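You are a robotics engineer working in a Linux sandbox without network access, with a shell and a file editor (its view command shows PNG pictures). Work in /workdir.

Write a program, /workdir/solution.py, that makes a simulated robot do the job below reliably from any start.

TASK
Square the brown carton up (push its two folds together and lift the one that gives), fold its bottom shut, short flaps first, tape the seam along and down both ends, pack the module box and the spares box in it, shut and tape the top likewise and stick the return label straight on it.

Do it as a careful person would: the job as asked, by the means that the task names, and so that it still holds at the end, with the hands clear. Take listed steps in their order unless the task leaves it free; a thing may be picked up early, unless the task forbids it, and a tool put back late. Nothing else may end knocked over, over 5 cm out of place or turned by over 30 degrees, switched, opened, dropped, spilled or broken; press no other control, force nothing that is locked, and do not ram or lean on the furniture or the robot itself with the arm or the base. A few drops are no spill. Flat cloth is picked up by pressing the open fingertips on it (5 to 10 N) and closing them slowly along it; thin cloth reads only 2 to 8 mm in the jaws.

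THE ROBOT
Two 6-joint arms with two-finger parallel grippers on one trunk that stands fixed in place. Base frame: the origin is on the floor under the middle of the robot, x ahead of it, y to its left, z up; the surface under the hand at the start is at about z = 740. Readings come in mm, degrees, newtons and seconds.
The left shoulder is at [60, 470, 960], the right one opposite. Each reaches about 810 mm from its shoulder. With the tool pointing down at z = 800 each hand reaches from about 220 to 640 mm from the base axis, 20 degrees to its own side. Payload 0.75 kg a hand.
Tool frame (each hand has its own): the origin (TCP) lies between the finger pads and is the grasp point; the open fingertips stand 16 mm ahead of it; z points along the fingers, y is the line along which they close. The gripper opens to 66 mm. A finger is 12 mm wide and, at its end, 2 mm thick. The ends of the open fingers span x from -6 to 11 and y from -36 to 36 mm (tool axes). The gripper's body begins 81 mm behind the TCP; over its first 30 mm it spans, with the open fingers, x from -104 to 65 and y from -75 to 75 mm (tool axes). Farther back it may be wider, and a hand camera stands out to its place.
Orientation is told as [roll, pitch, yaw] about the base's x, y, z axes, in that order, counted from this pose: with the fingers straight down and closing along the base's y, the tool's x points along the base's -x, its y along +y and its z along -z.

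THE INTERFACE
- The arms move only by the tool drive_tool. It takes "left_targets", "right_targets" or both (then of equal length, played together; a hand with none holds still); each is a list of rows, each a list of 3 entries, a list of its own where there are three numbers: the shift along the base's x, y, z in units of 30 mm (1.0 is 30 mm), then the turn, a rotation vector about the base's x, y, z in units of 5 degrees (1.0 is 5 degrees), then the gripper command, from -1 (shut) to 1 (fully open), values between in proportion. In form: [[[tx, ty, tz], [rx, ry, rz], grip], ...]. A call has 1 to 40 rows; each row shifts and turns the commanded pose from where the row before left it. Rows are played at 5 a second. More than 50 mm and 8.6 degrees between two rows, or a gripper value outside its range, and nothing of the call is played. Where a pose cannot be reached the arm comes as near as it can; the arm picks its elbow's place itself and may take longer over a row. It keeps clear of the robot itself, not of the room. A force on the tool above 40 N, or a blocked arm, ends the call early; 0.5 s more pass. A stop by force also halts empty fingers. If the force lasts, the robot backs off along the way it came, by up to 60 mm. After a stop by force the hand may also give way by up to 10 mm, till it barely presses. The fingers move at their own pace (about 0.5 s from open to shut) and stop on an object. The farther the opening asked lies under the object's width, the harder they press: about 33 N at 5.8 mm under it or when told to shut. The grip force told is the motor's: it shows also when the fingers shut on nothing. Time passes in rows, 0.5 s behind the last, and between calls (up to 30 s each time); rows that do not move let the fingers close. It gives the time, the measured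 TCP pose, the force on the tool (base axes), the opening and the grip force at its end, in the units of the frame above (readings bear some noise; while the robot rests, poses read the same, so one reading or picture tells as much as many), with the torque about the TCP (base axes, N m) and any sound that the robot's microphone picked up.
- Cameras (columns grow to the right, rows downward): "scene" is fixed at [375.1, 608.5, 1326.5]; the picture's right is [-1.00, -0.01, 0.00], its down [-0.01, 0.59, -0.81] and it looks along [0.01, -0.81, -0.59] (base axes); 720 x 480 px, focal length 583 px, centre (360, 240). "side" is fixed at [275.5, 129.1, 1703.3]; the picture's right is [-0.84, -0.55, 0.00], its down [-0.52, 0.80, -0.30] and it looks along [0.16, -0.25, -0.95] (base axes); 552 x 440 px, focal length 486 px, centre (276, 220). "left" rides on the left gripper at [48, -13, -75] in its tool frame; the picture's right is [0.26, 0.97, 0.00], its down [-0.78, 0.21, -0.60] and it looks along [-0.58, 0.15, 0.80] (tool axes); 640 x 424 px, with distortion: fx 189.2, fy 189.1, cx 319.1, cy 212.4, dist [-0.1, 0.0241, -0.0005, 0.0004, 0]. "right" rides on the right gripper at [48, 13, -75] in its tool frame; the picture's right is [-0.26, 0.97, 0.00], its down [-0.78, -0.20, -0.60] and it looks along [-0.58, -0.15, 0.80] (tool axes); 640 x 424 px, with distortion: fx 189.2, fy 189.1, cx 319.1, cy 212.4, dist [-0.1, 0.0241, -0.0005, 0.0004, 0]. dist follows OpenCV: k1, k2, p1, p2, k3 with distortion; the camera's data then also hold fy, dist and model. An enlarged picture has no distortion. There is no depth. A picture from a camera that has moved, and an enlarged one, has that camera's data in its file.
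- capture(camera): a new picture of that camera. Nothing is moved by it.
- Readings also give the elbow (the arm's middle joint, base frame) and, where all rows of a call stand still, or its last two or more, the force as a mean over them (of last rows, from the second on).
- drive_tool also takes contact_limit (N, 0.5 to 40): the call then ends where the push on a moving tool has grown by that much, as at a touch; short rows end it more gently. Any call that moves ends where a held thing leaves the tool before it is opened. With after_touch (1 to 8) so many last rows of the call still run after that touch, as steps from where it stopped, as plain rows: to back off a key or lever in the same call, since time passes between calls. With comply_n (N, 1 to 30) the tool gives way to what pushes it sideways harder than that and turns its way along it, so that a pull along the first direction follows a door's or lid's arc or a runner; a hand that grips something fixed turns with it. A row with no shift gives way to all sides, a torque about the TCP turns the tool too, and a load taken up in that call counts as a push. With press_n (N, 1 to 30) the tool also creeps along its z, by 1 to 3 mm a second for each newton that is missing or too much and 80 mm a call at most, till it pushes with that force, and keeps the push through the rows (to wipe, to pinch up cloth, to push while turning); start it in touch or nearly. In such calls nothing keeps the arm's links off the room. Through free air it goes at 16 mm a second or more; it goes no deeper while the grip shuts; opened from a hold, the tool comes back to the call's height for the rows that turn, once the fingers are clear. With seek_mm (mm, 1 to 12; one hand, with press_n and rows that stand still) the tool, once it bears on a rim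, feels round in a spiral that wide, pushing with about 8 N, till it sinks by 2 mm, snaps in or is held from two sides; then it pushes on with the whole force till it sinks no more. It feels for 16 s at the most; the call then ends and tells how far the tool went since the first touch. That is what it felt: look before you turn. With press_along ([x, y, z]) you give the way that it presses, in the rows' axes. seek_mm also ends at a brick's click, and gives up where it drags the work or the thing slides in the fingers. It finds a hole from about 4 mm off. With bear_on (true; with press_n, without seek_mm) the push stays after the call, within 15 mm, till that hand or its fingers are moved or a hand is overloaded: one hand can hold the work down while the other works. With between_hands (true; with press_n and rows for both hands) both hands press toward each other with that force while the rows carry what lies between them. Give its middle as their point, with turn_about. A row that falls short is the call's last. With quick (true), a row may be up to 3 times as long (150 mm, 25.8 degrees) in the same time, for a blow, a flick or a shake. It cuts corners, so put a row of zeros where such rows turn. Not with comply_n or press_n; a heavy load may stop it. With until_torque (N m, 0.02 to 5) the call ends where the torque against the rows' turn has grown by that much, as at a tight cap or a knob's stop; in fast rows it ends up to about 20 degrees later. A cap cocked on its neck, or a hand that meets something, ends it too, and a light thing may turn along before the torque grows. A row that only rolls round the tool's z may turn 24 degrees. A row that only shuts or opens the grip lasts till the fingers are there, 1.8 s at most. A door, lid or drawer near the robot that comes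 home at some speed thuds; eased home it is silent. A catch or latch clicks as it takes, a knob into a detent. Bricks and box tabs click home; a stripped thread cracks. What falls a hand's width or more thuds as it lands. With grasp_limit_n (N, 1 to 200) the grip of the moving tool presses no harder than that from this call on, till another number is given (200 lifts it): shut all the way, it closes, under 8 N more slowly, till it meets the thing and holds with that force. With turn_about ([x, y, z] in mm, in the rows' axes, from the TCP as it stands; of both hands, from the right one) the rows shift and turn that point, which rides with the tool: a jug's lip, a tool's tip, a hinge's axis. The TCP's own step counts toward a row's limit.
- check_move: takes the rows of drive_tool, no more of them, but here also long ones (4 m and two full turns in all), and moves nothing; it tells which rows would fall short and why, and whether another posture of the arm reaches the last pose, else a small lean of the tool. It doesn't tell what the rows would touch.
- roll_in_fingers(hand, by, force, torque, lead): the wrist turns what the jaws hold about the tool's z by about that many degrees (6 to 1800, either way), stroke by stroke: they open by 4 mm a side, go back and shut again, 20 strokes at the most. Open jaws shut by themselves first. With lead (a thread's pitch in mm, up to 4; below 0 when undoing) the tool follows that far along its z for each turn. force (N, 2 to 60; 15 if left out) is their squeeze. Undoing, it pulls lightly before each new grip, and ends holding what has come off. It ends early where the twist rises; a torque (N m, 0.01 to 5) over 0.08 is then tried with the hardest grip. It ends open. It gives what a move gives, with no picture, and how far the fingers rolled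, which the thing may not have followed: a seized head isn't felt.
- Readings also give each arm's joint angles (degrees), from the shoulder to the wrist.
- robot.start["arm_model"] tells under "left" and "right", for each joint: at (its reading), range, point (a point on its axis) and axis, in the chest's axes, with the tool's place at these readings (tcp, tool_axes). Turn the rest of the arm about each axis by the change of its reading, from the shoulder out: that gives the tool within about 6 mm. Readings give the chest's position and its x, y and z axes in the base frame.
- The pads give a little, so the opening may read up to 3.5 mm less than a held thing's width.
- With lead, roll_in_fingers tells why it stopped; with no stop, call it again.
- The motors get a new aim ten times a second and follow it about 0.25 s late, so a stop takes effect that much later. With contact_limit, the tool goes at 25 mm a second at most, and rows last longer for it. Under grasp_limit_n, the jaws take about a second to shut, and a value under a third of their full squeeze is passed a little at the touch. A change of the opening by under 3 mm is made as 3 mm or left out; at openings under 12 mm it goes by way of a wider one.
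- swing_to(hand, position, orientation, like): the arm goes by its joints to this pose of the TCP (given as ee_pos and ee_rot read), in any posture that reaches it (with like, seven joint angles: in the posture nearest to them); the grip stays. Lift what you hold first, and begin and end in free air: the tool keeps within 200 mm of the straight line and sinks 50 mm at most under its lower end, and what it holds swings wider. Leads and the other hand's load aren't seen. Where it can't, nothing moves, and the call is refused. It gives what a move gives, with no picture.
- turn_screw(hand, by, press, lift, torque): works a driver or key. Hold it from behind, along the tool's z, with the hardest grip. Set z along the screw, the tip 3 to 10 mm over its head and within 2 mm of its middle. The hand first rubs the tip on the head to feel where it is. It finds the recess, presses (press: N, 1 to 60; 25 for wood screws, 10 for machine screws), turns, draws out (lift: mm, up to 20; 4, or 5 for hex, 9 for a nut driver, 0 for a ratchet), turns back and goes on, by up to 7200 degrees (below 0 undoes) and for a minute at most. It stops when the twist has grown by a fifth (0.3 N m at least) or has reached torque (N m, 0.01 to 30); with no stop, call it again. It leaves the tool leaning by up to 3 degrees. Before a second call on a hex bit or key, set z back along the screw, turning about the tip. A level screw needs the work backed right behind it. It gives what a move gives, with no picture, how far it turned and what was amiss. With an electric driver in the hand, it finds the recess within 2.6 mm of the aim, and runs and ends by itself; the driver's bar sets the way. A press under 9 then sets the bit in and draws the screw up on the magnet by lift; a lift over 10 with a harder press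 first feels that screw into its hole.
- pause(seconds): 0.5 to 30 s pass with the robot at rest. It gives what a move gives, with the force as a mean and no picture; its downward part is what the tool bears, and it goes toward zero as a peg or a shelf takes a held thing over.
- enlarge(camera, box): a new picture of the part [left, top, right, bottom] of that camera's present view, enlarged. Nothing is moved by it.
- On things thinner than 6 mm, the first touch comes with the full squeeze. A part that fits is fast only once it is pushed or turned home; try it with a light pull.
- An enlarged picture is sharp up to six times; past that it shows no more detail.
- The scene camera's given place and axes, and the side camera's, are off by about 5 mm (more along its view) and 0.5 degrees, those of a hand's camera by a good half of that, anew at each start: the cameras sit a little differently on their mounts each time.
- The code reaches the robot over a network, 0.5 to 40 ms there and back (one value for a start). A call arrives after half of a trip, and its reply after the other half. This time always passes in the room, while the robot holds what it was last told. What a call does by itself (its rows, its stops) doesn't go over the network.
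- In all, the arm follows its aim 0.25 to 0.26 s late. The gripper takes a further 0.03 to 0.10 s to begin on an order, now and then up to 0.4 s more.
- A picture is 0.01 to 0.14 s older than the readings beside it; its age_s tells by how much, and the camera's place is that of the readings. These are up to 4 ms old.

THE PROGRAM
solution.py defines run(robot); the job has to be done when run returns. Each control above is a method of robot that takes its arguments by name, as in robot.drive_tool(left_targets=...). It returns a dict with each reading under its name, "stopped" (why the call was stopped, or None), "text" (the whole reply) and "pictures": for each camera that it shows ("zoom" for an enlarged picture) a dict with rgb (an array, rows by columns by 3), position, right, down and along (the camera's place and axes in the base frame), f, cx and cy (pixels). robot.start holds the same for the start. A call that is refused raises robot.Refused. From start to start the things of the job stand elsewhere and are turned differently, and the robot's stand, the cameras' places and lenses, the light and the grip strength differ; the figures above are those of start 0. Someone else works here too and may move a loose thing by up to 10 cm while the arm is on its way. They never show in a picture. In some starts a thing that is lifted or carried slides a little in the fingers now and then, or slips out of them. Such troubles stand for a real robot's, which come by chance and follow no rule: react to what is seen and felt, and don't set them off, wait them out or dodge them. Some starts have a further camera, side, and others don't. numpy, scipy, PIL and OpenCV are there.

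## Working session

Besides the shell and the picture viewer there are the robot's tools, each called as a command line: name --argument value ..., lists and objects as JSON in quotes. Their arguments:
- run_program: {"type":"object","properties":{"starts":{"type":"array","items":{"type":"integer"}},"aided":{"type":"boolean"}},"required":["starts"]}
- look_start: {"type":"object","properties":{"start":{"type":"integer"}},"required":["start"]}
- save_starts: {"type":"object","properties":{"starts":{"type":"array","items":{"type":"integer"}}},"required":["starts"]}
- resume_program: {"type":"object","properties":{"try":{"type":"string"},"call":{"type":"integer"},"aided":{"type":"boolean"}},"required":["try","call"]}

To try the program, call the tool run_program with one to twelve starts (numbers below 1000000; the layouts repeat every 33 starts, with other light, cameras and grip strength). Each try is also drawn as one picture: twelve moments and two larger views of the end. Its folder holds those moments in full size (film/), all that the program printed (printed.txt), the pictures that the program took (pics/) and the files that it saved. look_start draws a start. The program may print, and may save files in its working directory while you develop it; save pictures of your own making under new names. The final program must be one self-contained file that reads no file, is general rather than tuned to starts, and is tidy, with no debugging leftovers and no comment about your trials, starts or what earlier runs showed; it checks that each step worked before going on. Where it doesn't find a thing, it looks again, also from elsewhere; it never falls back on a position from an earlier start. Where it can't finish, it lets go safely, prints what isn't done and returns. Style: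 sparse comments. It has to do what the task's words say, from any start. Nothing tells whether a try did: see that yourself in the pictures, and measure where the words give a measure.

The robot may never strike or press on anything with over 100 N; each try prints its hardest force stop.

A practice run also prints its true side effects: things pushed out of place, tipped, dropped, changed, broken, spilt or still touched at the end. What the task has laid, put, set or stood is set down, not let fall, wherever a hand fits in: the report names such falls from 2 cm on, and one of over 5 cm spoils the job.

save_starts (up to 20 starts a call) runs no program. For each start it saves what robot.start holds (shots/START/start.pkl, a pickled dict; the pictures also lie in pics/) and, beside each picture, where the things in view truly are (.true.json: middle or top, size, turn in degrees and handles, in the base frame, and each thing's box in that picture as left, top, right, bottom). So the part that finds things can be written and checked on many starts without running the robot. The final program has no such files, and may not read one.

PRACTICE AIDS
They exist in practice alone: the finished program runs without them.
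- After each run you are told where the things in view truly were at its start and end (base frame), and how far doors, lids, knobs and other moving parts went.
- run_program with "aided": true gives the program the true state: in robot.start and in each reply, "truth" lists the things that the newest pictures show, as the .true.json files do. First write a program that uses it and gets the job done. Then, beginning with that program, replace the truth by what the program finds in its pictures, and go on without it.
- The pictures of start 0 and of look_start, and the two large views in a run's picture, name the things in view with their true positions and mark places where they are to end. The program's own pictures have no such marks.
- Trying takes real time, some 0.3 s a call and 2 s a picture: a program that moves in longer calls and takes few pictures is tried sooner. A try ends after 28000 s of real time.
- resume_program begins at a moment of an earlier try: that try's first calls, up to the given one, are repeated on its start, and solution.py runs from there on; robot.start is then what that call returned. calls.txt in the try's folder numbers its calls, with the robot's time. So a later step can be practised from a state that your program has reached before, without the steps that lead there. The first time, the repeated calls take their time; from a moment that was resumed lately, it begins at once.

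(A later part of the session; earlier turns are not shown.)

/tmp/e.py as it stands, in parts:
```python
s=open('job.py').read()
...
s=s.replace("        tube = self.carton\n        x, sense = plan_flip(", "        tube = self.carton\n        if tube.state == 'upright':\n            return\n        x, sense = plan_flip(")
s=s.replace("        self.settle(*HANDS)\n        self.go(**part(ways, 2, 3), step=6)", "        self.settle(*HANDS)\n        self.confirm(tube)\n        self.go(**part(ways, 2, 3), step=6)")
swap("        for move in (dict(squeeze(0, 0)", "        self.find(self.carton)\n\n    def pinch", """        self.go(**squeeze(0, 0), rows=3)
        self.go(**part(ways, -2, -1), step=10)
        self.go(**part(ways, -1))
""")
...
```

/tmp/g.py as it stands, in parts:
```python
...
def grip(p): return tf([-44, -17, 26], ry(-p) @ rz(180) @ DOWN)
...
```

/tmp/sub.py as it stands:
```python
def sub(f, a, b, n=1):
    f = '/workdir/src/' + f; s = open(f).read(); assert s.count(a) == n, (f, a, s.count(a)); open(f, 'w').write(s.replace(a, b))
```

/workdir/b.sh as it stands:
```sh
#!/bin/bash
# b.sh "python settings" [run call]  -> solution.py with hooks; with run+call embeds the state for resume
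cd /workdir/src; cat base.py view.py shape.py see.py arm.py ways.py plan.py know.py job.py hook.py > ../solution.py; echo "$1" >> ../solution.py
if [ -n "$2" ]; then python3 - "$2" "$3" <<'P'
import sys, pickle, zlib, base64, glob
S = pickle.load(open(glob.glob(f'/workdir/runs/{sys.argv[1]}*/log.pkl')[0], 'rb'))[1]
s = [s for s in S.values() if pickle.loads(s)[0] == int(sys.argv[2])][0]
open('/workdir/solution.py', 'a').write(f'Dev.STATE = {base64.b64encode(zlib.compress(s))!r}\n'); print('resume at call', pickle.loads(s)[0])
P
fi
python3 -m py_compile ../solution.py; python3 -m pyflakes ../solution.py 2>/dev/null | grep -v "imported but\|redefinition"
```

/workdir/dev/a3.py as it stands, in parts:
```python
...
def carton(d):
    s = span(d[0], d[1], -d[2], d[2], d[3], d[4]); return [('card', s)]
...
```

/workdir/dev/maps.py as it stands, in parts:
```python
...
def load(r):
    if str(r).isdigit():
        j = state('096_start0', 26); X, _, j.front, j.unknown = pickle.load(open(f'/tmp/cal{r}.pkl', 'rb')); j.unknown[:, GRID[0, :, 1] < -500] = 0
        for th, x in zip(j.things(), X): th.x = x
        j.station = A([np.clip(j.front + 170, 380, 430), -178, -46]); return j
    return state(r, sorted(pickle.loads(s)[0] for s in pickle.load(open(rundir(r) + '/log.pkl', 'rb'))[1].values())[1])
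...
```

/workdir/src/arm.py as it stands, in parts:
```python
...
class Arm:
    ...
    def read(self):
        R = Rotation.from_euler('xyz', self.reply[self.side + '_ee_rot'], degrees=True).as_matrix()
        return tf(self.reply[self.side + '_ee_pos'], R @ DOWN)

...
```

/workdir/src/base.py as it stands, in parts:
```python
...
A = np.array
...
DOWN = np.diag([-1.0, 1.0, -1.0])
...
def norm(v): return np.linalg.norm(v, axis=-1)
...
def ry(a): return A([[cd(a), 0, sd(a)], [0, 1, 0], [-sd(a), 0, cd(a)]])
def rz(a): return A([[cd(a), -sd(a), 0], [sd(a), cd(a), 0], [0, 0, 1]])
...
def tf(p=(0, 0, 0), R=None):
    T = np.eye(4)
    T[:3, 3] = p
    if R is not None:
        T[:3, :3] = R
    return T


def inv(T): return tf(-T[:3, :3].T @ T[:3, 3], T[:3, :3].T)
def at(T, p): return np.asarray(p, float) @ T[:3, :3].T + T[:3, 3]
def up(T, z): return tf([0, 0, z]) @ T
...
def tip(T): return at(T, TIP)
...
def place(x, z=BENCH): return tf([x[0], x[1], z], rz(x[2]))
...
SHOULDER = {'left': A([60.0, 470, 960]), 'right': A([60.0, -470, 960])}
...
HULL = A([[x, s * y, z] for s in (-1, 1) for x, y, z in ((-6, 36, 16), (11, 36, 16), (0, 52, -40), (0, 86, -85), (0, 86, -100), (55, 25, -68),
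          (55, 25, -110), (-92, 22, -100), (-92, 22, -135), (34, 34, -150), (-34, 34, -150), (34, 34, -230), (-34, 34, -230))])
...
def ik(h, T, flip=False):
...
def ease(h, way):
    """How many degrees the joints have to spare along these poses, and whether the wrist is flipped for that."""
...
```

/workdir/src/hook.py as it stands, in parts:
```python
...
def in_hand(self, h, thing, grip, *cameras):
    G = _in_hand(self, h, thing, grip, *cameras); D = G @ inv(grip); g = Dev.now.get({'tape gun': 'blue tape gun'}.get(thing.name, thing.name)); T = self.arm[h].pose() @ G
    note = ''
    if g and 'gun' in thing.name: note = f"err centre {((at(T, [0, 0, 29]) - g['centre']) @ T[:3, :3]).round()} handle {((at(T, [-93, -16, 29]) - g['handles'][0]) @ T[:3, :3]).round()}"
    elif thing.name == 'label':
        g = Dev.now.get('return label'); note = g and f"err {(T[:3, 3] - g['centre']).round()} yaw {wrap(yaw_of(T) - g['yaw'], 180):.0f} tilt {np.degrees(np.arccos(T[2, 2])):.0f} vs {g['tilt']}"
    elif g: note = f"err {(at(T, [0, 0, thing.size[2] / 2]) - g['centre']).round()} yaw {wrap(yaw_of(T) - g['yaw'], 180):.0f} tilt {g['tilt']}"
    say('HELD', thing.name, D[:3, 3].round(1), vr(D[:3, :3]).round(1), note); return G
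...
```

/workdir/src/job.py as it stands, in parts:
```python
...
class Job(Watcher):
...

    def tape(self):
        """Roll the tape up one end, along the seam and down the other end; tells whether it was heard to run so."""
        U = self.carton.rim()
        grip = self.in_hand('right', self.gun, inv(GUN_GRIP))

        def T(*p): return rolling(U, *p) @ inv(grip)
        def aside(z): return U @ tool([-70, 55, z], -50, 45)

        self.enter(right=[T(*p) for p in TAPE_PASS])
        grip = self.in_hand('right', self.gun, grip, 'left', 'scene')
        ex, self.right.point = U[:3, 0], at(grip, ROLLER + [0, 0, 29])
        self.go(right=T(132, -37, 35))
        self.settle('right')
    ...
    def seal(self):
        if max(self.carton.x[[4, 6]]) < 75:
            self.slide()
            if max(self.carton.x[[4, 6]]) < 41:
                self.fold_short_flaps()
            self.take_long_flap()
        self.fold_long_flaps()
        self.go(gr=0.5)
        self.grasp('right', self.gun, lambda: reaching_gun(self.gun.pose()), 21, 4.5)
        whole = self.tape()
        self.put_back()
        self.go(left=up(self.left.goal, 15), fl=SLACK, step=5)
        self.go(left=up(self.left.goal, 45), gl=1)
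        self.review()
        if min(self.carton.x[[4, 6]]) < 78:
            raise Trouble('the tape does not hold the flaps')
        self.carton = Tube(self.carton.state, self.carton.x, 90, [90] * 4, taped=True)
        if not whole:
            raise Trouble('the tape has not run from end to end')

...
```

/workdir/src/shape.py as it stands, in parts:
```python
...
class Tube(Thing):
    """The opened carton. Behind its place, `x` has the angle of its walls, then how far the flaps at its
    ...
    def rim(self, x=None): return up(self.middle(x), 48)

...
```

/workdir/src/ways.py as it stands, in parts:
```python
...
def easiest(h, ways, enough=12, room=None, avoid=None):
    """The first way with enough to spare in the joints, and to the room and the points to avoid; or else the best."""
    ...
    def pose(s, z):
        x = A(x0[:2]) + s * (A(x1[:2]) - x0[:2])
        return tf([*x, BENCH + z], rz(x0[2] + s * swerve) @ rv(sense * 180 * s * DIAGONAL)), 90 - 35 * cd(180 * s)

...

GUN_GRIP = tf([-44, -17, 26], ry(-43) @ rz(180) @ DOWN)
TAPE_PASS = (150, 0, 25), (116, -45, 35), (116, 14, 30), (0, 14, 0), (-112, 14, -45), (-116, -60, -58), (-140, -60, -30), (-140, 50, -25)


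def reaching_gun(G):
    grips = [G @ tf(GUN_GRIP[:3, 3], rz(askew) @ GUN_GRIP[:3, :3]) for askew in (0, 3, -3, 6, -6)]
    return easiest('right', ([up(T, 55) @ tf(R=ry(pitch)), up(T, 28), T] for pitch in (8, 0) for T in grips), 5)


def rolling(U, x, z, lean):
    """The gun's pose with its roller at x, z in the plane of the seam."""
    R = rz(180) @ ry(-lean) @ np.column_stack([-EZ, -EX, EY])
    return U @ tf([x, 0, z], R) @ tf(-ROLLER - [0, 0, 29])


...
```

```bash
cd /workdir; cat src/shape.py; cat dev/st.py; ls dev; cat src/hook.py
```

```text
# ---------------------------------------------------------------- shapes

CUBE = A([[x, y, z] for x in (-1, 1) for y in (-1, 1) for z in (-1, 1)], float)[
    [[0, 1, 3, 2], [4, 6, 7, 5], [0, 4, 5, 1], [2, 3, 7, 6], [0, 2, 6, 4], [1, 5, 7, 3]]]
TINTED = colours(*COLOURS[:7])
SURFACES = {'card': (colours('card', 'tape'), TINTED - colours('card', 'tape')),
            'pink': (colours('pink'), TINTED - colours('pink')),
            'green': (colours('green'), TINTED - colours('green')),
            'blue': (colours('blue'), TINTED - colours('blue', 'pale')),
            'tape': (colours('tape'), TINTED - colours('tape')),
            'dark': (colours('dark'), colours('bench')),
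            'white': (colours('white', 'grey'), colours('dark', 'bench', 'card', 'tape')),
            'other': (colours(), colours())}
INSIDE, OUTSIDE = A(list(SURFACES.values())).transpose(1, 0, 2)


def block(centre, size): return CUBE * A(size) / 2 + centre


def drum(centre, radius, z0, z1, n=20):
    a = np.arange(n + 1) * 360 / n
    low, high = (np.column_stack([centre[0] + radius * cd(a), centre[1] + radius * sd(a), 0 * a + z]) for z in (z0, z1))
    return A([[low[i], low[i + 1], high[i + 1], high[i]] for i in range(n)] +
             [[[*centre[:2], z1], *high[i:i + 3]] for i in range(0, n, 2)])


def rims(faces, gap):
    """Points along the edges of these faces."""
    ends = zip(faces.reshape(-1, 3), np.roll(faces, -1, 1).reshape(-1, 3))
    return np.vstack([np.linspace(a, b, int(norm(b - a) / gap) + 1, endpoint=False) for a, b in ends])


def cloud(faces, gap): return np.unique(rims(faces, gap).round(), axis=0)


def circle(centre, radius):
    a = np.arange(0, 360, 18)
    return np.column_stack([cd(a), sd(a)]) * radius + centre


def border(centre, size):
    corners = A([[-1, -1], [1, -1], [1, 1], [-1, 1], [-1, -1]]) * A(size) / 2 + centre
    return np.vstack([np.linspace(a, b, int(norm(b - a) * 16 / sum(size)) + 2, endpoint=False) for a, b in zip(corners, corners[1:])])


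class Thing:
    """A thing on the bench at `x` (x, y, yaw). `parts` are its faces, `stencil` is how it looks from above."""

    def __init__(self, name, period, parts, stencil=(), level=17.0):
        self.name, self.period, self.parts, self.stencil, self.level = name, period, parts, stencil, level
        self.x, self.sigma = None, A([15.0, 15, 8])
        self.kinds = np.concatenate([[list(SURFACES).index(kind)] * len(faces) for kind, faces in parts])
        self.local = np.concatenate([faces for _, faces in parts])

    def pose(self, x=None): return place(self.x if x is None else x)
    def faces(self, x): return at(self.pose(x), self.local)


def box(name, colour, size):
    size = A(size, float)
    thing = Thing(name, 180, [(colour, block([0, 0, size[2] / 2], size))],
                  [(colours(colour), border(0, size[:2] - 3)), (colours(colour, 'white', 'grey'), border(0, size[:2] - 30)),
                   (SURFACES[colour][1], border(0, size[:2] + 40))], size[2] * 0.7)
    thing.size = size
    return thing


ROLLER, ROLL, HANDLE = A([141.5, -51, 0]), A([35, 9, 0]), A([-89.5, -17.5, 0])


def tape_gun():
    mid = A([0, 0, 29])
    strip = block(mid, [105, 1, 48]) @ rz(-42).T + [112, -3, 0]
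    plate = A([[[-45, -30, 2], [135, -58, 2], [60, 30, 2], [-45, 12, 2]]], float)
    return Thing('tape gun', 360,
                 [('blue', block(HANDLE + mid, [128, 19.5, 30])), ('tape', drum(ROLL, 53.8, 5, 53)), ('blue', drum(ROLL, 37, 52, 53.5)),
                  ('other', drum(ROLLER, 12.5, 5, 53, 8)), ('other', strip), ('other', plate)],
                 [(colours('tape'), circle(ROLL[:2], 47)), (colours('blue'), circle(ROLL[:2], 22)),
                  (colours('blue'), border(HANDLE[:2], (110, 6))), (SURFACES['blue'][1], border(HANDLE[:2] - [15, 0], (135, 60)))], 45.0)


def label_feeder():
    return Thing('label feeder', 360, [('dark', block([0, 37, 37], [118, 108, 74])), ('white', block([0, 0, 75], [64.5, 101, 0.4]))],
                 [(colours('white', 'grey'), border(0, (52, 88))), (colours('dark'), border([0, 44], (96, 76))[10:]),
                  (TINTED, border([0, 20], (165, 185)))], 75.0)


def return_label(high=0.0, x=None):
    label = Thing('label', 180, [('white', block([0, 0, high], [64.5, 101, 0.4]))],
                  [(colours('white', 'grey'), border(0, (52, 88))), (TINTED, border(0, (76, 112)))], high)
    label.x = A(x)
    return label


def flat_carton(x=None):
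    carton = Thing('carton', 180, [('card', block([69.5, 0, 6], [335, 238, 8]))],
                   [(colours('card'), border([70, 0], (315, 218))), (SURFACES['card'][1], border([70, 0], (360, 262)))], 10.0)
    carton.x, carton.state = x, 'flat'
    return carton


class Tube(Thing):
    """The opened carton. Behind its place, `x` has the angle of its walls, then how far the flaps at its
    free end are folded in: those at -y, +x, +y and -x."""

    def __init__(self, state, x, square=90.0, flaps=(0, 0, 0, 0), taped=False):
        self.name, self.state, self.taped, self.period = 'carton', state, taped, 180
        self.x = A([*x[:3], square, *flaps], float)
        self.sigma = A([15, 15, 8, 0 if state == 'upright' or taped else 6] + [0 if state == 'lying' or taped else 10] * 4, float)
        self.kinds = np.zeros(72, int)
        size = A([207, 240 if state == 'lying' else 147])
        self.stencil, self.level = [(SURFACES['card'][0], border(0, size - 20)), (SURFACES['card'][1], border(0, size + 50))], 10.0

    def middle(self, x=None):
        x = self.x if x is None else x
        if self.state == 'lying':
            return place(x) @ tf([70 * cd(x[3]), 0, 3.5 + 70 * sd(x[3])], rx(90))
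        return up(place(x), 120 if self.state == 'inverted' else 51.5)

    def rim(self, x=None): return up(self.middle(x), 48)

    def face(self, yaw):
        """Of the two equal ways to name the carton's sides, take the one nearer to that yaw."""
        if abs(wrap(self.x[2] - yaw)) > 90:
            self.x[4:] = np.roll(self.x[4:], 2)
        self.x[2] = yaw + wrap(self.x[2] - yaw, 180)

    def faces(self, x):
        corners = A([[u * 100 + v * 70 * cd(x[3]), v * 70 * sd(x[3]), 0] for u, v in ((-1, -1), (1, -1), (1, 1), (-1, 1))])
        out, M = [], self.middle(x)
        for i, (p, q) in enumerate(zip(corners, np.roll(corners, -1, 0))):
            u, length, high = unit(q - p), norm(q - p), 44.5 if i % 2 else 48
            wall = M @ tf((p + q) / 2 + 1.75 * np.cross(u, EZ), np.column_stack([u, np.cross(EZ, u), EZ]))
            out.append(at(wall, block(0, [length + 2, 3.5, 2 * high])))
            for s, a in ((1, x[4 + i]), (-1, 90 if self.state == 'upright' else 0)):
                out.append(at(wall @ tf([0, 0, s * high], rx(-s * a)), block([0, 0, s * (119 - high) / 2], [length - 4, 3.5, 119 - high])))
        return np.concatenate(out)


def variants(carton):
    """The states that the carton may have got into."""
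    x, state = carton.x[:3], carton.state
    if state in ('flat', 'lying'):
        return [flat_carton(x), *(Tube('lying', x, a) for a in (20, 50, 85)), Tube('inverted', x, 85)]
    if carton.taped:
        return [Tube('upright', x)] if state == 'inverted' else []
    return [Tube(state, x, 88, flaps * 2) for flaps in ((-25, 0), (0, 50), (55, 85), (90, 90))] + [
        Tube(state, x, 88, (a, 85, 70 - a, 85)) for a in (10, 60)]


class Held(Thing):
    """A thing that rides with the tool; `x` is how it has slid in the fingers."""

    def __init__(self, thing, hand, in_hand):
        super().__init__(thing.name, thing.period, thing.parts)
        self.hand, self.in_hand, self.x, self.sigma = hand, in_hand, np.zeros(6), A([5, 1, 5, 1, 6, 1.0])

    def pose(self, x=None): return nudge(self.hand, self.x if x is None else x) @ self.in_hand


BODY = cloud(np.vstack([block([0, 0, -94], [36, 146, 32]), block([47.5, 0, -87.5], [35, 60, 45]),
                        block([-61, 0, -117.5], [86, 48, 45]), block([0, 0, -170], [60, 60, 120])]), 20)


def hand_cloud(way, opening=0.0):
    fingers = [[x, s * (opening / 2 + 2 + 0.445 * min(d, 70)), 16 - d] for d in range(0, 90, 14) for s in (-1, 1) for x in (-4 - d / 7, 9 + d / 10)]
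    return np.vstack([at(T, np.vstack([BODY, fingers])) for T in dense(way, 25, 12)])


OUTLINE = hand_cloud([np.eye(4)], 66)


def arm_cloud(h, Q, outline=OUTLINE):
    """Points on the whole arm at each of these joint angles."""
    out = []
    for T, P, _ in (chain(h, q) for q in Q):
        links = np.vstack([np.linspace(P[0], P[2], 7), np.linspace(P[2], P[3], 7)])
        out += [at(T, outline), (links[:, None] + 40 * np.vstack([np.eye(3), -np.eye(3)])).reshape(-1, 3)]
    return np.vstack(out)


def swept(h, way, outline=OUTLINE):
    return arm_cloud(h, [q for q in (ik(h, T) for T in dense(way, 40, 15)) if q is not None], outline)


def gap(P, Q): return min(cKDTree(P).query(Q, distance_upper_bound=100)[0].min(), 100)
import glob, time, sys, json
from PIL import Image
for f in 'base view shape see arm ways plan know job hook'.split(): exec(open(f'/workdir/src/{f}.py').read())
np.set_printoptions(suppress=True, linewidth=220, precision=1)
def rundir(run): return glob.glob(f'/workdir/runs/{run}*')[0]
def state(run, n):
    S = pickle.load(open(rundir(run) + '/log.pkl', 'rb'))[1]
    d = thaw([s for s in S.values() if pickle.loads(s)[0] == n][0])[2]
    job = object.__new__(Job); job.__dict__.update(d); return job
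def sees(run): return thaw(open(rundir(run) + '/log.pkl', 'rb').read())[0]
def pics(run):
    shots = pickle.load(open(rundir(run) + '/log.pkl', 'rb'))[2]
    files = sorted(glob.glob(rundir(run) + '/pics/*.png'), key=lambda f: int(f.split('/')[-1].split('_')[0]))[-len(shots):]
    assert all(f.endswith(c + '.png') for f, (_, c) in zip(files, shots))
    return {n: f for f, (n, _) in zip(files, shots)}
def rgb(f): return A(Image.open(f).convert('RGB'))
def lit(run, views):
    P = pics(run)
    for v in views: v.rgb = rgb(P[v.n])
    return views
def sheet(ims, cols, out='/tmp/o.png'):
    h, w = max(i.shape[0] for i in ims), max(i.shape[1] for i in ims); W = np.zeros((h * -(-len(ims) // cols), w * cols, 3), np.uint8)
    for k, i in enumerate(ims): W[k // cols * h:k // cols * h + i.shape[0], k % cols * w:k % cols * w + i.shape[1]] = i
    Image.fromarray(W).save(out)
a1.py
a2.py
a3.py
a4.py
a5.py
a6.py
a7.py
an.py
an_cal.py
an_cal2.py
an_cal3.py
an_col.py
an_fl.py
an_fr.py
an_gun.py
an_id.py
an_id2.py
an_id3.py
an_k.py
an_st.py
an_st2.py
body.py
body2.py
build.sh
data.py
dbg.py
dry.py
dry2.py
exp1.py
geo.py
gun0.py
job0.py
job1.py
job2.py
job3.py
job4.py
job5.py
job6.py
lay.py
lib0.py
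lib1.py
maps.py
off.py
p1.py
p2.py
p3.py
pops.py
rect.py
resume.py
see.sh
st.py
state.py
t_a.py
t_b.py
t_c.py
t_cal.py
t_f.py
t_g.py
t_g2.py
t_h.py
t_id.py
t_k.py
t_sq.py
t_sq2.py
t_sq3.py
t_sq4.py
t_sq5.py
t_sq6.py
t_sq7.py
t_x.py
tl.sh
vis0.py


# ======== development hooks
import pickle, time, traceback, base64, zlib, copy, io
np.set_printoptions(suppress=True, linewidth=200)
class Dev:
    n = 0; log = []; now = {}; out = None; states = {}; STATE = None; override = (); last = 99; pics = 0; tries = 3; first = 0; instead = None; watch = (); shots = []; quiet = False
def say(*a):
    if Dev.out is None: Dev.out = open('log.txt', 'w')
    t = ' '.join(map(str, a)).replace('. ', ' ').replace('.]', ']').replace('[ ', '[')
    while '  ' in t: t = t.replace('  ', ' ')
    print(f'[{Dev.n}]', t.replace('[ ', '['), file=Dev.out, flush=True)
_call = Arms.call
def call(self, name, **k):
    Dev.n += 1
    r = _call(self, name, **k)
    Dev.reply = r
    if name == 'capture': Dev.shots.append((Dev.n, k['camera']))
    if name == 'capture': Dev.now.update({t['name']: t for t in r.get('truth', [])})
    if name in ('drive_tool', 'swing_to'):
        Dev.now = {}
        hs = [h for h in HANDS if h + '_targets' in k or k.get('hand') == h]
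        extra = [f'{a}: {b}'[:150] for a, b in r.items() if not any(w in a for w in ('_ee_', 'contact_force', 'moment', 'gripper_width', 'grip_force', 'joint', 'elbow', 'chest', 'text', 'clock', 'truth', 'pictures', 'mean force', 'so far', 'stopped in')) and b is not None]
        if 'out of reach' in r['text']: extra.append(r['text'][r['text'].index('out of reach'):][:160].replace('\n', ' '))
        fr = [f for f in traceback.extract_stack() if f.name not in ('call', 'go', 'move', 'enter', 'travel', 'hop', 'settle', 'approach', 'stand_by', 'find', 'feel')][-1]
        say(f'{fr.name[:6]}:{fr.lineno}', 'hop' if name == 'swing_to' else '', ' | '.join(f"{h[0]} {tip(self.arm[h].pose()).round()} e{self.arm[h].miss().round()} {norm(turn_between(self.arm[h].goal, self.arm[h].pose())):.0f}d F{A(r[h + '_contact_force']).round()} w{r[h + '_gripper_width']}" for h in hs), *extra)
        if fr.name in Dev.watch and not Dev.now:
            Dev.n += 1; Dev.shots.append((Dev.n, 'scene')); t = true_carton({t['name']: t for t in _call(self, 'capture', camera='scene')['truth']})
            if t: say('   true', t[0][:3, 3].round(), f'yaw{yaw_of(t[0]):.0f} rise{np.degrees(np.arcsin(t[0][2, 0])):.0f} a{t[1]:.0f}', *(f'{k}{v[1]:.0f}' for k, v in t[2].items() if abs(v[1]) > 3))
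    return r
Arms.call = call
_look = Arms.look
def look(self, h):
    v = _look(self, h); v.n = Dev.n; return v
Arms.look = look
NAMES = {'brown carton': 'fw', **{f'brown carton {n} wall': n[0] + 'w' for n in ('left', 'right', 'back')},
         **{f'brown carton {n} {e} flap': n[0] + e[0] for n in ('left', 'right', 'back', 'front') for e in ('top', 'bottom')}}
def true_carton(now):
    t = {NAMES[n]: v for n, v in now.items() if n in NAMES}
    if len(t) < 3: return None
    a = ([t[n]['now'] for n in ('lw', 'rw') if n in t] + [180 - t[n]['now'] for n in ('bw',) if n in t] + [90])[0]
    c = [A([-100, 0, 3.5]), A([100, 0, 3.5])]; c += [c[1] + 140 * A([cd(a), 0, sd(a)]), c[0] + 140 * A([cd(a), 0, sd(a)])]
    M, hinge = {}, {}
    for i, n in enumerate('frbl'):
        p, q = c[i], c[(i + 1) % 4]; u = unit(q - p); m = np.cross(u, EY); H = 44 if i % 2 else 48
        W = tf((p + q) / 2 - 1.75 * m - (c[0] + c[2]) / 2, np.column_stack([u, EY, m])); M[n + 'w'] = W[:3, 3]
        for e, s in (('b', -1), ('t', 1)):
            hinge[n + e] = at(W, [0, s * H, 0])
            if n + e in t: M[n + e] = at(W @ tf([0, s * H, 0], rx(s * t[n + e]['now'])), [0, s * 36, 0])
    P, Q = A([M[n] for n in t]), A([t[n]['centre'] for n in t], float)
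    R = Rotation.align_vectors(Q - Q.mean(0), P - P.mean(0))[0].as_matrix(); B = tf(Q.mean(0) - R @ P.mean(0), R)
    return B, a, {n: (at(B, p), t[n]['now'] if n in t else np.nan) for n, p in hinge.items()}
def true_x(thing, now):
    if thing.name == 'carton':
        r = true_carton(now)
        if r is None: return None, ''
        B, a, flaps = r; state = getattr(thing, 'state', 'flat')
        if state in ('flat', 'lying'):
            C = B @ tf([-70 * cd(a), 0, -3.5 - 70 * sd(a)]); x = A([*C[:2, 3], yaw_of(C), a, 0, 0, 0, 0])
            return x[:len(thing.x)], f'z{C[2, 3]:.0f} a{a:.0f} up{B[2, 2]:.2f}'
        x = A([*B[:2, 3], thing.x[2] + wrap(yaw_of(B) - thing.x[2], 180), a if B[2, 1] < 0 else 180 - a, 0, 0, 0, 0]); U = place(x, B[2, 3] + 46)
        for i, p in enumerate(([0, -72, 0], [102, 0, 0], [0, 72, 0], [-102, 0, 0])): x[4 + i] = min(flaps.values(), key=lambda f: norm(f[0] - at(U, p)))[1]
        return x, f'z{B[2, 3]:.0f} up{B[2, 1]:.3f}'
    g = now.get({'tape gun': 'blue tape gun', 'label feeder': 'return label', 'label': 'return label'}.get(thing.name, thing.name))
    if g is None: return None, ''
    return A([*g['centre'][:2], thing.x[2] + wrap(g['yaw'] - thing.x[2], thing.period)]), f"z{g['centre'][2]:.0f} t{g['tilt']}"
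def light(views):
    out = []
    for v in views:
        w = copy.copy(v); w.rgb = w.sorted = None; w.camera = copy.deepcopy(v.camera); out.append(w)
    return out
_locate = Watcher.locate
def locate(self, thing, views, within=130):
    e = dict(n=Dev.n, thing=copy.deepcopy(thing), others=copy.deepcopy(self.things(thing)), views=light(views), now=dict(Dev.now))
    ok = _locate(self, thing, views, within); x, note = true_x(thing, Dev.now); e.update(true=x, got=thing.x.copy()); Dev.log.append(e)
    if ok or not Dev.quiet: say('SEE', thing.name, getattr(thing, 'state', ''), thing.x.round(), f'm{thing.match:.2f} s{thing.score:.0f}', '' if ok else 'LOST', *(('err', (thing.x - x).round(), note) if x is not None else ()))
    if x is not None and (getattr(thing, 'state', thing.name) in Dev.override): thing.x = np.where(np.isnan(x), thing.x, x); return True
    return ok
Watcher.locate = locate
_likeliest = Watcher.likeliest
def likeliest(self, views, variants, within=130):
    if len(variants) == 1: return _likeliest(self, views, variants, within)
    global say
    keep, said = say, []
    say = lambda *a: said.append(a)
    try: t = _likeliest(self, views, variants, within)
    finally: say = keep
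    say(*said[variants.index(t) if t else 0], 'of', [int(v.score) for v in variants]); return t
Watcher.likeliest = likeliest
_in_hand = Watcher.in_hand
def in_hand(self, h, thing, grip, *cameras):
    G = _in_hand(self, h, thing, grip, *cameras); D = G @ inv(grip); g = Dev.now.get({'tape gun': 'blue tape gun'}.get(thing.name, thing.name)); T = self.arm[h].pose() @ G
    note = ''
    if g and 'gun' in thing.name: note = f"err centre {((at(T, [0, 0, 29]) - g['centre']) @ T[:3, :3]).round()} handle {((at(T, [-93, -16, 29]) - g['handles'][0]) @ T[:3, :3]).round()}"
    elif thing.name == 'label':
        g = Dev.now.get('return label'); note = g and f"err {(T[:3, 3] - g['centre']).round()} yaw {wrap(yaw_of(T) - g['yaw'], 180):.0f} tilt {np.degrees(np.arccos(T[2, 2])):.0f} vs {g['tilt']}"
    elif g: note = f"err {(at(T, [0, 0, thing.size[2] / 2]) - g['centre']).round()} yaw {wrap(yaw_of(T) - g['yaw'], 180):.0f} tilt {g['tilt']}"
    say('HELD', thing.name, D[:3, 3].round(1), vr(D[:3, :3]).round(1), note); return G
Watcher.in_hand = in_hand
class Loader(pickle.Unpickler):
    def find_class(self, module, name): return globals()[name] if name in ('Arm', 'Camera', 'Thing', 'Tube', 'View', 'Held') else super().find_class(module, name)
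class Saver(pickle.Pickler):
    def reducer_override(self, o):
        if type(o).__name__ in ('Arm', 'Camera', 'Thing', 'Tube', 'View', 'Held'):
            import types
            return types.SimpleNamespace, (), {**{k: v for k, v in o.__dict__.items() if k != 'reply'}, 'cls': type(o).__name__}
        return NotImplemented
def freeze(o):
    f = io.BytesIO(); Saver(f).dump(o); return f.getvalue()
def thaw(data):
    import types
    memo = {}
    def fix(o):
        if isinstance(o, types.SimpleNamespace):
            if id(o) not in memo:
                n = memo[id(o)] = object.__new__(globals()[o.cls]); n.__dict__.update({k: fix(v) for k, v in o.__dict__.items() if k != 'cls'})
            return memo[id(o)]
        if isinstance(o, dict): return {k: fix(v) for k, v in o.items()}
        return type(o)(map(fix, o)) if isinstance(o, (list, tuple)) else o
    keep = pickle.loads(data); return fix(keep)
def keep(job): Dev.states[Dev.n] = freeze((Dev.n, Dev.i, {k: v for k, v in job.__dict__.items() if k not in ('robot', 'reply')}))
def marked(name):
    f = getattr(Job, name)
    def g(self, *a, **k):
        if Dev.n not in Dev.states: keep(self)
        say('MARK', name); return f(self, *a, **k)
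    setattr(Job, name, g)
for _name in ('touch_folds', 'fold_short_flaps', 'tape', 'let_go'): marked(_name)
def run(robot):
    job = Job(robot)
    if Dev.STATE:
        Dev.n, Dev.first, d = thaw(zlib.decompress(base64.b64decode(Dev.STATE))); job.__dict__.update(d)
        for arm in job.arm.values(): arm.reply = robot.start
    try:
        for i, (what, step) in list(enumerate(job.steps()))[Dev.first:Dev.last + 1]:
            Dev.i = i; keep(job); say('STEP', i, what)
            if i == Dev.first and Dev.instead: step = lambda: Dev.instead(job)
            for job.attempt in range(Dev.tries):
                try:
                    if job.attempt and i: job.review()
                    step(); break
                except Trouble as why:
                    where = ' '.join(f'{f.name}:{f.lineno}' for f in traceback.extract_tb(why.__traceback__)[1:])
                    print(f'[{Dev.n}] {i} {str(why)[:110]}'); say('TROUBLE', str(why)[:100], where); job.looks()
                    try: job.let_go()
                    except Trouble as why: say('TROUBLE in let_go', why)
            else: print('Not done', i); return
    except Exception: say('CRASH', traceback.format_exc()); raise
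    finally: open('log.pkl', 'wb').write(freeze((Dev.log, Dev.states, Dev.shots)))
def only_tape(job):
    job.tape(); job.carton = Tube(job.carton.state, job.carton.x, 90, [90] * 4, taped=True); job.find(job.carton)
```

```bash
cd /workdir; cat > dev/t_gp.py <<'E'
exec(open('/workdir/dev/st.py').read())
def GG(p, dx=0): return tf([-44+dx, -17, 26], ry(-p) @ rz(180) @ DOWN)
def reach(G, grip):
    grips = [G @ tf(grip[:3, 3], rz(askew) @ grip[:3, :3]) for askew in (0, 3, -3, 6, -6)]
    return easiest('right', ([up(T, 55) @ tf(R=ry(pitch)), up(T, 28), T] for pitch in (8, 0) for T in grips), 5)
for p in (43, 40, 38, 36, 34, 32, 30, 25, 20, 15, 10, 5, 0):
    g = GG(p)
    r = [min(ease('right', reach(place([x, y, yaw]), g))[0] for y in (-410, -480, -550) for yaw in (-10, 0, 20)) for x in (360, 370, 380, 390, 400, 420, 480, 550)]
    out = []
    for st in ('inverted', 'upright'):
        e = []
        for sx in (380, 405, 430):
            es = [ease('right', [rolling(Tube(st, A([sx, -178, -46]) + d).rim(), *q) @ g for q in TAPE_PASS])[0] for d in ([0,0,0],[15,0,6],[-15,0,-6],[0,15,-6],[0,-15,6])]
            e.append((int(es[0]), int(min(es))))
        out.append(e)
    print(p, A(r).round().astype(int), *out)
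E
python3 dev/t_gp.py; python3 - <<'E'
import json,glob
rows=[]
for d in sorted(glob.glob('/workdir/shots/*'), key=lambda s:int(s.split('/')[-1])):
    n=int(d.split('/')[-1])
    if n>32: continue
    t={}
    for f in glob.glob(d+'/pics/*.true.json'):
        j=json.load(open(f)); j=j if isinstance(j,list) else j.get('things',j)
        for k in j: t[k['name']]=k
    g=t.get('blue tape gun')
    rows.append((n, g and [round(v) for v in g['centre'][:2]]+[round(g['yaw'])]))
print(rows)
E
```

```text
43 [-14 -14 -12  -2   6   6   8   7] [(30, 29), (30, 29), (30, 27)] [(24, 22), (23, 21), (24, 21)]
40 [-8 -6 -6  0  6  6 10  6] [(28, 27), (28, 27), (29, 27)] [(19, 17), (19, 15), (19, 16)]
38 [-7  0  0  1  7  7 11  7] [(26, 25), (27, 25), (27, 26)] [(15, 12), (14, 10), (15, 10)]
36 [-6  3  5  5  5  7  6  5] [(25, 23), (25, 23), (25, 24)] [(10, 6), (8, 1), (8, 2)]
34 [-5  4  6  6  6  6  6  3] [(22, 20), (22, 20), (23, 21)] [(3, -3), (-1, -12), (-1, -10)]
32 [-4  5  6  6  6  7  5 -2] [(20, 17), (19, 17), (20, 18)] [(-7, -18), (-18, -37), (-18, -33)]
30 [-3  6  7  7  7  8  5  2] [(16, 12), (15, 12), (17, 13)] [(-23, -46), (-41, -41), (-38, -40)]
25 [ 2  5  5  2 -1 -7  3  5] [(0, -10), (-5, -11), (-1, -12)] [(-27, -44), (-40, -41), (-39, -39)]
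20 [-16 -14 -10 -13 -10   2   6   7] [(-32, -33), (0, -43), (-6, -16)] [(7, 5), (7, 5), (8, 5)]
15 [2 4 5 5 7 6 7 5] [(-18, -27), (-18, -21), (-5, -23)] [(20, 20), (21, 20), (22, 21)]
10 [5 5 5 5 5 5 5 5] [(12, 10), (14, 12), (17, 13)] [(25, 25), (25, 25), (25, 25)]
5 [6 6 6 5 5 6 6 3] [(23, 22), (25, 23), (26, 24)] [(21, 21), (21, 21), (21, 21)]
0 [7 7 6 5 6 6 4 2] [(29, 29), (30, 29), (31, 30)] [(17, 17), (17, 17), (17, 17)]
[(0, None), (1, None), (2, None), (3, None), (4, [501, -562, 4]), (5, None), (6, None), (7, None), (8, None), (9, None), (10, None), (11, None), (12, None), (13, None), (14, None), (15, None), (16, [435, -404, 6]), (17, None), (18, None), (19, None), (20, None), (21, None), (22, None), (23, None), (24, [432, -463, -3]), (25, None), (26, None), (27, None), (28, None), (29, None), (30, None), (31, None), (32, [469, -479, 15])]
```

```bash
cd /workdir/src; PYTHONPATH=/tmp python3 - <<'E'
from sub import sub
sub('ways.py', '''GUN_GRIP = tf([-44, -17, 26], ry(-43) @ rz(180) @ DOWN)
TAPE_PASS''', '''GUN_PITCHES = 43, 40, 38, 36, 10, 5, 0
TAPE_PASS''')
sub('ways.py', '''def reaching_gun(G):
    grips = [G @ tf(GUN_GRIP[:3, 3], rz(askew) @ GUN_GRIP[:3, :3]) for askew in (0, 3, -3, 6, -6)]
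    return easiest('right', ([up(T, 55) @ tf(R=ry(pitch)), up(T, 28), T] for pitch in (8, 0) for T in grips), 5)
''', '''def gun_grip(pitch, askew=0): return tf([-44, -17, 26], rz(askew) @ ry(-pitch) @ rz(180) @ DOWN)


def reaching_gun(G, U):
    """A way to the gun at G, for a grip that also suits the pass over the rim U."""
    pitches = (a for a in GUN_PITCHES if ease('right', [rolling(U, *p) @ gun_grip(a) for p in TAPE_PASS])[0] > 3)
    ways = ([up(T, 55) @ tf(R=ry(lean)), up(T, 28), T] for a in pitches for lean in (8, 0)
            for T in (G @ gun_grip(a, askew) for askew in (0, 3, -3, 6, -6)))
    return easiest('right', ways, 4.5) or [G @ gun_grip(0)] * 3
''')
sub('job.py', '''    def tape(self):
        """Roll the tape up one end, along the seam and down the other end; tells whether it was heard to run so."""
        U = self.carton.rim()
        grip = self.in_hand('right', self.gun, inv(GUN_GRIP))
''', '''    def tape(self):
        """Roll the tape up one end, along the seam and down the other end; tells whether it was heard to run so."""
        U, pitch = self.carton.rim(), np.degrees(np.arccos(-self.held[2][2][2, 2]))
        grip = self.in_hand('right', self.gun, inv(gun_grip(pitch)))
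''')
sub('job.py', "lambda: reaching_gun(self.gun.pose()), 21, 4.5)", "lambda: reaching_gun(self.gun.pose(), self.carton.rim()), 21, 4.5)")
E
grep -n "GUN_GRIP" *.py ../dev/dry2.py; cd ..; ./b.sh "Dev.tries = 4" 109_start13 149; ls -d runs/109*
```

```text
resume at call 149
runs/109_start12
runs/109_start13
runs/109_start4
runs/109_start9
```

```bash
cd /workdir/src; PYTHONPATH=/tmp python3 - <<'E'
from sub import sub
sub('ways.py', '''    pitches = (a for a in GUN_PITCHES if ease('right', [rolling(U, *p) @ gun_grip(a) for p in TAPE_PASS])[0] > 3)
''', '''    pitches = [a for a in GUN_PITCHES if ease('right', [rolling(U, *p) @ gun_grip(a) for p in TAPE_PASS])[0] > 3] or GUN_PITCHES
''')
sub('ways.py', '''    return easiest('right', ways, 4.5) or [G @ gun_grip(0)] * 3
''', '''    return easiest('right', ways, 4.5)
''')
E
cd ..; ./b.sh "Dev.tries = 4" 109_start13 149
```

```text
resume at call 149
```

resume_program --try "runs/109_start13" --call 149 --aided true

```text
start 13: the program ran to its end; ended at 713 s after 235 calls; force stops 1, the hardest at 40 N; side effects: none; picture: runs/110_start13/film.png
truly, at the start (base frame, mm): brown carton middle [341.0, -153.0, 742.0], turned -52.0 degrees; module box middle [291.0, 62.0, 755.0], turned 133.0 degrees; brown carton inside top [308.0, -179.0, 813.0], turned -52.0 degrees; spares box middle [351.0, 232.0, 756.0], turned -97.0 degrees; return label middle [503.0, 104.0, 815.0], turned -78.0 degrees; brown carton left wall middle [322.0, -129.0, 748.0], turned to 2.0 degrees (shut 90.0, open 0.0); brown carton left bottom flap middle [259.0, -178.0, 748.0], turned to 0.0 degrees (shut 90.0, open 0.0); label feeder middle [535.0, 111.0, 777.0], turned -78.0 degrees; brown carton front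 bottom flap middle [275.0, -204.0, 742.0], turned to 0.0 degrees (shut 90.0, open 0.0); brown carton left top flap middle [385.0, -80.0, 748.0], turned to 0.0 degrees (shut 90.0, open 0.0); brown carton back wall middle [427.0, -263.0, 751.0], turned to 178.0 degrees (shut 90.0, open 0.0); brown carton front top flap middle [407.0, -101.0, 742.0], turned to 0.0 degrees (shut 90.0, open 0.0); brown carton back bottom flap middle [361.0, -314.0, 751.0], turned to 0.0 degrees (shut 90.0, open 0.0); brown carton back top flap middle [493.0, -211.0, 751.0], turned to 0.0 degrees (shut 90.0, open 0.0); power socket middle [325.0, 360.0, 749.0], turned 3.0 degrees; guide pin middle [390.0, 360.0, 753.0], turned -87.0 degrees
truly, at the end (base frame, mm): brown carton middle [323.0, -219.0, 859.0], turned -47.0 degrees; module box middle [237.0, 245.0, 755.0], turned 69.0 degrees; brown carton inside top [375.0, -170.0, 901.0], turned -47.0 degrees; spares box middle [351.0, 232.0, 756.0], turned -97.0 degrees; return label middle [503.0, 104.0, 815.0], turned -78.0 degrees; brown carton left bottom flap middle [329.0, -121.0, 905.0], turned to 86.9 degrees (shut 90.0, open 0.0); brown carton back bottom flap middle [407.0, -139.0, 929.0], turned to 51.9 degrees (shut 90.0, open 0.0); brown carton front bottom flap middle [343.0, -200.0, 929.0], turned to 52.2 degrees (shut 90.0, open 0.0); brown carton left wall middle [305.0, -96.0, 859.0], turned to 89.9 degrees (shut 90.0, open 0.0); blue tape gun middle [385.0, -473.0, 769.0], turned 0.0 degrees; brown carton back wall middle [427.0, -120.0, 859.0], turned to 90.1 degrees (shut 90.0, open 0.0); brown carton right bottom flap middle [421.0, -218.0, 905.0], turned to 86.9 degrees (shut 90.0, open 0.0); brown carton left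 top flap middle [305.0, -96.0, 779.0], turned to 0.0 degrees (shut 90.0, open 0.0); brown carton right wall middle [445.0, -243.0, 859.0], turned to 89.9 degrees (shut 90.0, open 0.0); brown carton back top flap middle [427.0, -120.0, 775.0], turned to -0.0 degrees (shut 90.0, open 0.0); brown carton front top flap middle [323.0, -218.0, 775.0], turned to 1.3 degrees (shut 90.0, open 0.0)
truly, parts that move: brown carton left wall turns from 90 (shut) to 0 (open) degrees: 2 at the start, 2 to 135 on the way, 89.9 at the end; brown carton left bottom flap turns from 90 (shut) to 0 (open) degrees: 0 at the start, 0 to 107 on the way, 86.9 at the end; brown carton front bottom flap turns from 90 (shut) to 0 (open) degrees: 0 at the start, 0 to 90.4 on the way, 52.2 at the end; brown carton left top flap turns from 90 (shut) to 0 (open) degrees: 0 at the start, 0 to 0 on the way, 0 at the end; brown carton back wall turns from 90 (shut) to 0 (open) degrees: 178 at the start, 45 to 178 on the way, 90.1 at the end; brown carton front top flap turns from 90 (shut) to 0 (open) degrees: 0 at the start, -1.2 to 7.7 on the way, 1.3 at the end; brown carton back bottom flap turns from 90 (shut) to 0 (open) degrees: 0 at the start, 0 to 90.4 on the way, 51.9 at the end; brown carton back top flap turns from 90 (shut) to 0 (open) degrees: 0 at the start, -3.5 to 2.6 on the way, -0 at the end
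[218] 3 an arm fell short of its goal
[275] 3 an arm fell short of its goal
[327] 3 an arm fell short of its goal
[379] 3 an arm fell short of its goal
Not done 3
```

```bash
cd /workdir; W=260 ./L 110 200 226; grep -n "out of reach" runs/110*/log.txt | cut -c1-420 | head -5
```

```text
[200] fold_l:1648 l [346 -111 914] e[-8 -2 2] 2d F[4 -6 29] | r [360 -204 907] e[1 -3 -5] 1d F[0 -1 22]
[201] fold_l:1668 l [348 -113 921] e[-6 -3 3] 1d F[-1 3 -2]
[202] fold_l:1670 l [356 -114 924] e[8 3 5] 1d F[-6 15 3] w21.9
[203] fold_l:1670 l [352 -122 925] e[9 3 5] 1d F[-5 16 1] w43.5
[204] fold_l:1670 l [350 -128 926] e[13 4 6] 1d F[-4 17 1] o
[205] fold_l:1671 l [347 -128 913] e[10 5 0] 1d F[8 -16 18] o
[206] fold_l:1672 r [361 -203 1008] e[2 -2 -3] F[0 0 -6]
[207] fold_l:1674 r [284 -259 1046] e[0 -1 0] F[6 5 4]
[210] SEE carton inverted [373 -176 -43 90 90 90 90 90] m0.81 s105 err [0 -2 3 -2 0 0 2 0] z859 up-1.000 of [104, 59, 77, 105, 105, 84, 92]
[211] seal:1723 r [284 -260 1045] e[0 -2 0] F[3 3 3] w49.5
[212] grasp:1404 r [435 -427 885] e[89 67 75] 33d F[0 0 4] w49.5
[213] grasp:1404 r [356 -496 813] e[11 -2 4] 2d F[5 -4 -10] w49.5 right hand out of reach, approached as far as the arm can: row 10 (row 10: the arm would meet the robot's body; short by 10.0 mm and 1.0 degrees) out of reach, approached as far as the arm can: 
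[216] SEE tape gun [378 -479 -1] m0.82 s115 err [-7 -6 -1] z769 t0
[217] grasp:1404 r [355 -498 814] e[11 -3 5] 1d F[6 -3 -7] w49.5 right hand out of reach, approached as far as the arm can: row 12 (row 12: the arm would meet the robot's body; short by 13.0 mm and 1.0 degrees) out of reach, approached as far as the arm can: r
[218] grasp:1405 r [352 -496 811] e[9 -2 29] 8d F[0 -2 -4] w49.5 right hand out of reach, approached as far as the arm can: row 1 (row 1: the arm would meet the robot's body; short by 14.0 mm and 4.0 degrees) out of reach, approached as far as the arm can: row
[218] TROUBLE an arm fell short of its goal seal:1724 grasp:1405 move:829 go:803 check:824
[221] MARK let_go
[222] let_go:1896 l [345 -127 959] e[-2 -1 -4] 1d F[0 -1 -7] o
[223] let_go:1896 r [352 -495 863] e[1 1 2] 1d F[1 -2 -5] w49.5
[224] review:1354 l [319 -64 1046] e[0 -1 0] F[1 -3 -4] o | r [341 -262 1002] e[59 0 -44] 89d F[1 1 -6] w49.5
[225] review:1354 l [319 -64 1049] e[0 -1 3] F[2 -4 -3] o | r [281 -263 1042] e[-1 -1 -3] 1d F[-4 -4 -6] w49.5
54:[213] grasp:1404 r [356 -496 813] e[11 -2 4] 2d F[5 -4 -10] w49.5 right hand out of reach, approached as far as the arm can: row 10 (row 10: the arm would meet the robot's body; short by 10.0 mm and 1.0 degrees) out of reach, approached as far as the arm can: row 10 (row 10: the arm would meet the robot's body; short by 10.0 mm and 1.0 degrees) right joints allow a turn
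56:[217] grasp:1404 r [355 -498 814] e[11 -3 5] 1d F[6 -3 -7] w49.5 right hand out of reach, approached as far as the arm can: row 12 (row 12: the arm would meet the robot's body; short by 13.0 mm and 1.0 degrees) out of reach, approached as far as the arm can: row 12 (row 12: the arm would meet the robot's body; short by 13.0 mm and 1.0 degrees) right joints allow a turn
57:[218] grasp:1405 r [352 -496 811] e[9 -2 29] 8d F[0 -2 -4] w49.5 right hand out of reach, approached as far as the arm can: row 1 (row 1: the arm would meet the robot's body; short by 14.0 mm and 4.0 degrees) out of reach, approached as far as the arm can: row 1 (row 1: the arm would meet the robot's body; short by 14.0 mm and 4.0 degrees) right joints allow a turn a
100:[270] grasp:1404 r [355 -498 814] e[10 -3 5] 1d F[7 -3 -7] w49.5 right hand out of reach, approached as far as the arm can: row 10 (row 10: the arm would meet the robot's body; short by 11.0 mm and 1.0 degrees) out of reach, approached as far as the arm can: row 10 (row 10: the arm would meet the robot's body; short by 11.0 mm and 1.0 degrees) right joints allow a turn
102:[274] grasp:1404 r [355 -496 815] e[10 -2 6] 2d F[7 -2 -9] w49.5 right hand out of reach, approached as far as the arm can: row 12 (row 12: the arm would meet the robot's body; short by 12.0 mm and 1.0 degrees) out of reach, approached as far as the arm can: row 12 (row 12: the arm would meet the robot's body; short by 12.0 mm and 1.0 degrees) right joints allow a turn
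```

```bash
cd /workdir; cat dev/body2.py | head -50; cat > /tmp/t.py <<'E'
exec(open('/workdir/dev/st.py').read())
G = place([378,-479,-1]); U = Tube('inverted',[373,-176,-43]).rim()
way = reaching_gun(G, U)
for T in way:
    P = at(T, HULL); r = norm((P-SHOULDER['right'])[:, :2]); i = r.argmin()
    print(tip(T).round(), np.degrees(np.arccos(-T[2,2])).round(), ik('right', T).round(), r.min().round(), P[i].round(), HULL[i], (at(T,[0,0,-200])).round())
for x,y,yaw in ([435,-404,6],[432,-463,-3],[410,-470,0],[400,-470,0]):
  for T in reaching_gun(place([x,y,yaw]), U):
    P = at(T, HULL); r = norm((P-SHOULDER['right'])[:, :2]); i = r.argmin()
    print(x, tip(T).round(), np.degrees(np.arccos(-T[2,2])).round(), ik('right', T).round(), r.min().round(), P[i].round(), HULL[i], (at(T,[0,0,-200])).round())
E
python3 /tmp/t.py; grep -h "SEE tape gun" runs/10[0-9]*/log.txt | cut -c1-60 | awk '{print $5,$6,$7}' | sort | uniq | head -30; grep -l "robot's body" runs/*/log.txt
```

```text
exec(open('off.py').read())
import re
L = load('083_start3'); D = []
for h, y, z, head, tilt, roll, way, t in L:
    m = re.search(r"row (\d+): ([^;]*); short by ([\d.]+) mm", t)
    if abs(y) <= 200 and (not m or 'body' in m[2]) and h == 'left' and y == 200:
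        D.append((z, head, tilt, roll, way[2], tip(way[int(m[1])])[0] + float(m[3]) if m else 0))
for X0, Z0 in ((190, 820), (185, 825), (188, 815)):
    out = []
    for z, head, tilt, roll, T, x in D:
        P = at(T, OUTLINE); P = P[P[:, 2] < Z0]
        out.append(f"{z}/{tilt}/{roll}: {x:.0f} {X0 - (P[:, 0].min() - tip(T)[0]) if len(P) else 0:.0f};") if x or len(P) else 0
    print(X0, Z0, *out)
print(len(OUTLINE))
[ 345. -495.  809.] 44.0 [-13.   2. 165. 161.  32.   6.] 88.0 [ 148. -468.  963.] [ -34  -34 -230] [ 195. -500.  965.]
[ 343. -495.  781.] 36.0 [-11.   7. 161. 162.  25.   6.] 110.0 [ 170. -467.  960.] [ -34  -34 -230] [ 216. -499.  956.]
[ 343. -495.  753.] 36.0 [-11.  18. 160. 167.  34.   1.] 110.0 [ 170. -467.  932.] [ -34  -34 -230] [ 216. -499.  928.]
435 [ 405. -426.  811.] 51.0 [  14.   12.  156. -163.   40.   -4.] 133.0 [ 193. -460.  939.] [ -34   34 -230] [ 238. -426.  947.]
435 [ 404. -426.  782.] 43.0 [  13.   15.  152. -163.   31.   -5.] 152.0 [ 211. -460.  939.] [ -34   34 -230] [ 257. -426.  940.]
435 [ 404. -426.  754.] 43.0 [  13.   24.  151. -166.   38.   -2.] 152.0 [ 211. -460.  911.] [ -34   34 -230] [ 257. -426.  912.]
432 [ 399. -480.  811.] 51.0 [   5.   12.  158. -163.   41.   -4.] 125.0 [ 184. -480.  939.] [ -34   34 -230] [ 234. -453.  947.]
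432 [ 398. -479.  782.] 43.0 [   4.   15.  154. -163.   32.   -5.] 143.0 [ 202. -483.  939.] [ -34   34 -230] [ 252. -456.  940.]
432 [ 398. -479.  754.] 43.0 [   4.   23.  153. -166.   39.   -1.] 143.0 [ 202. -483.  911.] [ -34   34 -230] [ 252. -456.  912.]
410 [ 378. -486.  811.] 51.0 [ -9.  10. 162. 166.  44.   2.] 105.0 [ 164. -464.  939.] [ -34  -34 -230] [ 211. -495.  947.]
410 [ 377. -486.  782.] 43.0 [ -8.  14. 158. 167.  35.   3.] 123.0 [ 183. -463.  939.] [ -34  -34 -230] [ 230. -494.  940.]
410 [ 377. -486.  754.] 43.0 [ -8.  23. 157. 169.  43.  -0.] 123.0 [ 183. -463.  911.] [ -34  -34 -230] [ 230. -494.  912.]
400 [ 368. -486.  811.] 51.0 [-10.  10. 164. 166.  45.   2.] 95.0 [ 154. -464.  939.] [ -34  -34 -230] [ 201. -495.  947.]
400 [ 367. -486.  782.] 43.0 [ -9.  13. 160. 167.  37.   2.] 113.0 [ 173. -463.  939.] [ -34  -34 -230] [ 220. -494.  940.]
400 [ 367. -486.  754.] 43.0 [ -9.  23. 159. 169.  45.  -1.] 113.0 [ 173. -463.  911.] [ -34  -34 -230] [ 220. -494.  912.]
[468 -471 -10]
[469 -471 -10]
[470 -472 -10]
[491 -487 22]
[492 -487 22]
[496 -462 0]
[501 -500 6]
[502 -504 6]
[505 -558 4]
[508 -559 4]
[509 -558 4]
[510 -454 6]
[511 -454 6]
[520 -516 22]
[521 -516 21]
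[526 -514 22]
[549 -502 5]
[559 -497 6]
[559 -498 6]
runs/015_start28/log.txt
runs/036_start28/log.txt
runs/037_start28/log.txt
runs/043_start28/log.txt
runs/044_start28/log.txt
runs/063_start28/log.txt
runs/073_start28/log.txt
runs/082_start28/log.txt
runs/082_start3/log.txt
runs/085_start28/log.txt
runs/097_start3/log.txt
runs/099_start3/log.txt
runs/101_start3/log.txt
runs/102_start3/log.txt
runs/108_start4/log.txt
runs/109_start12/log.txt
runs/110_start13/log.txt
```

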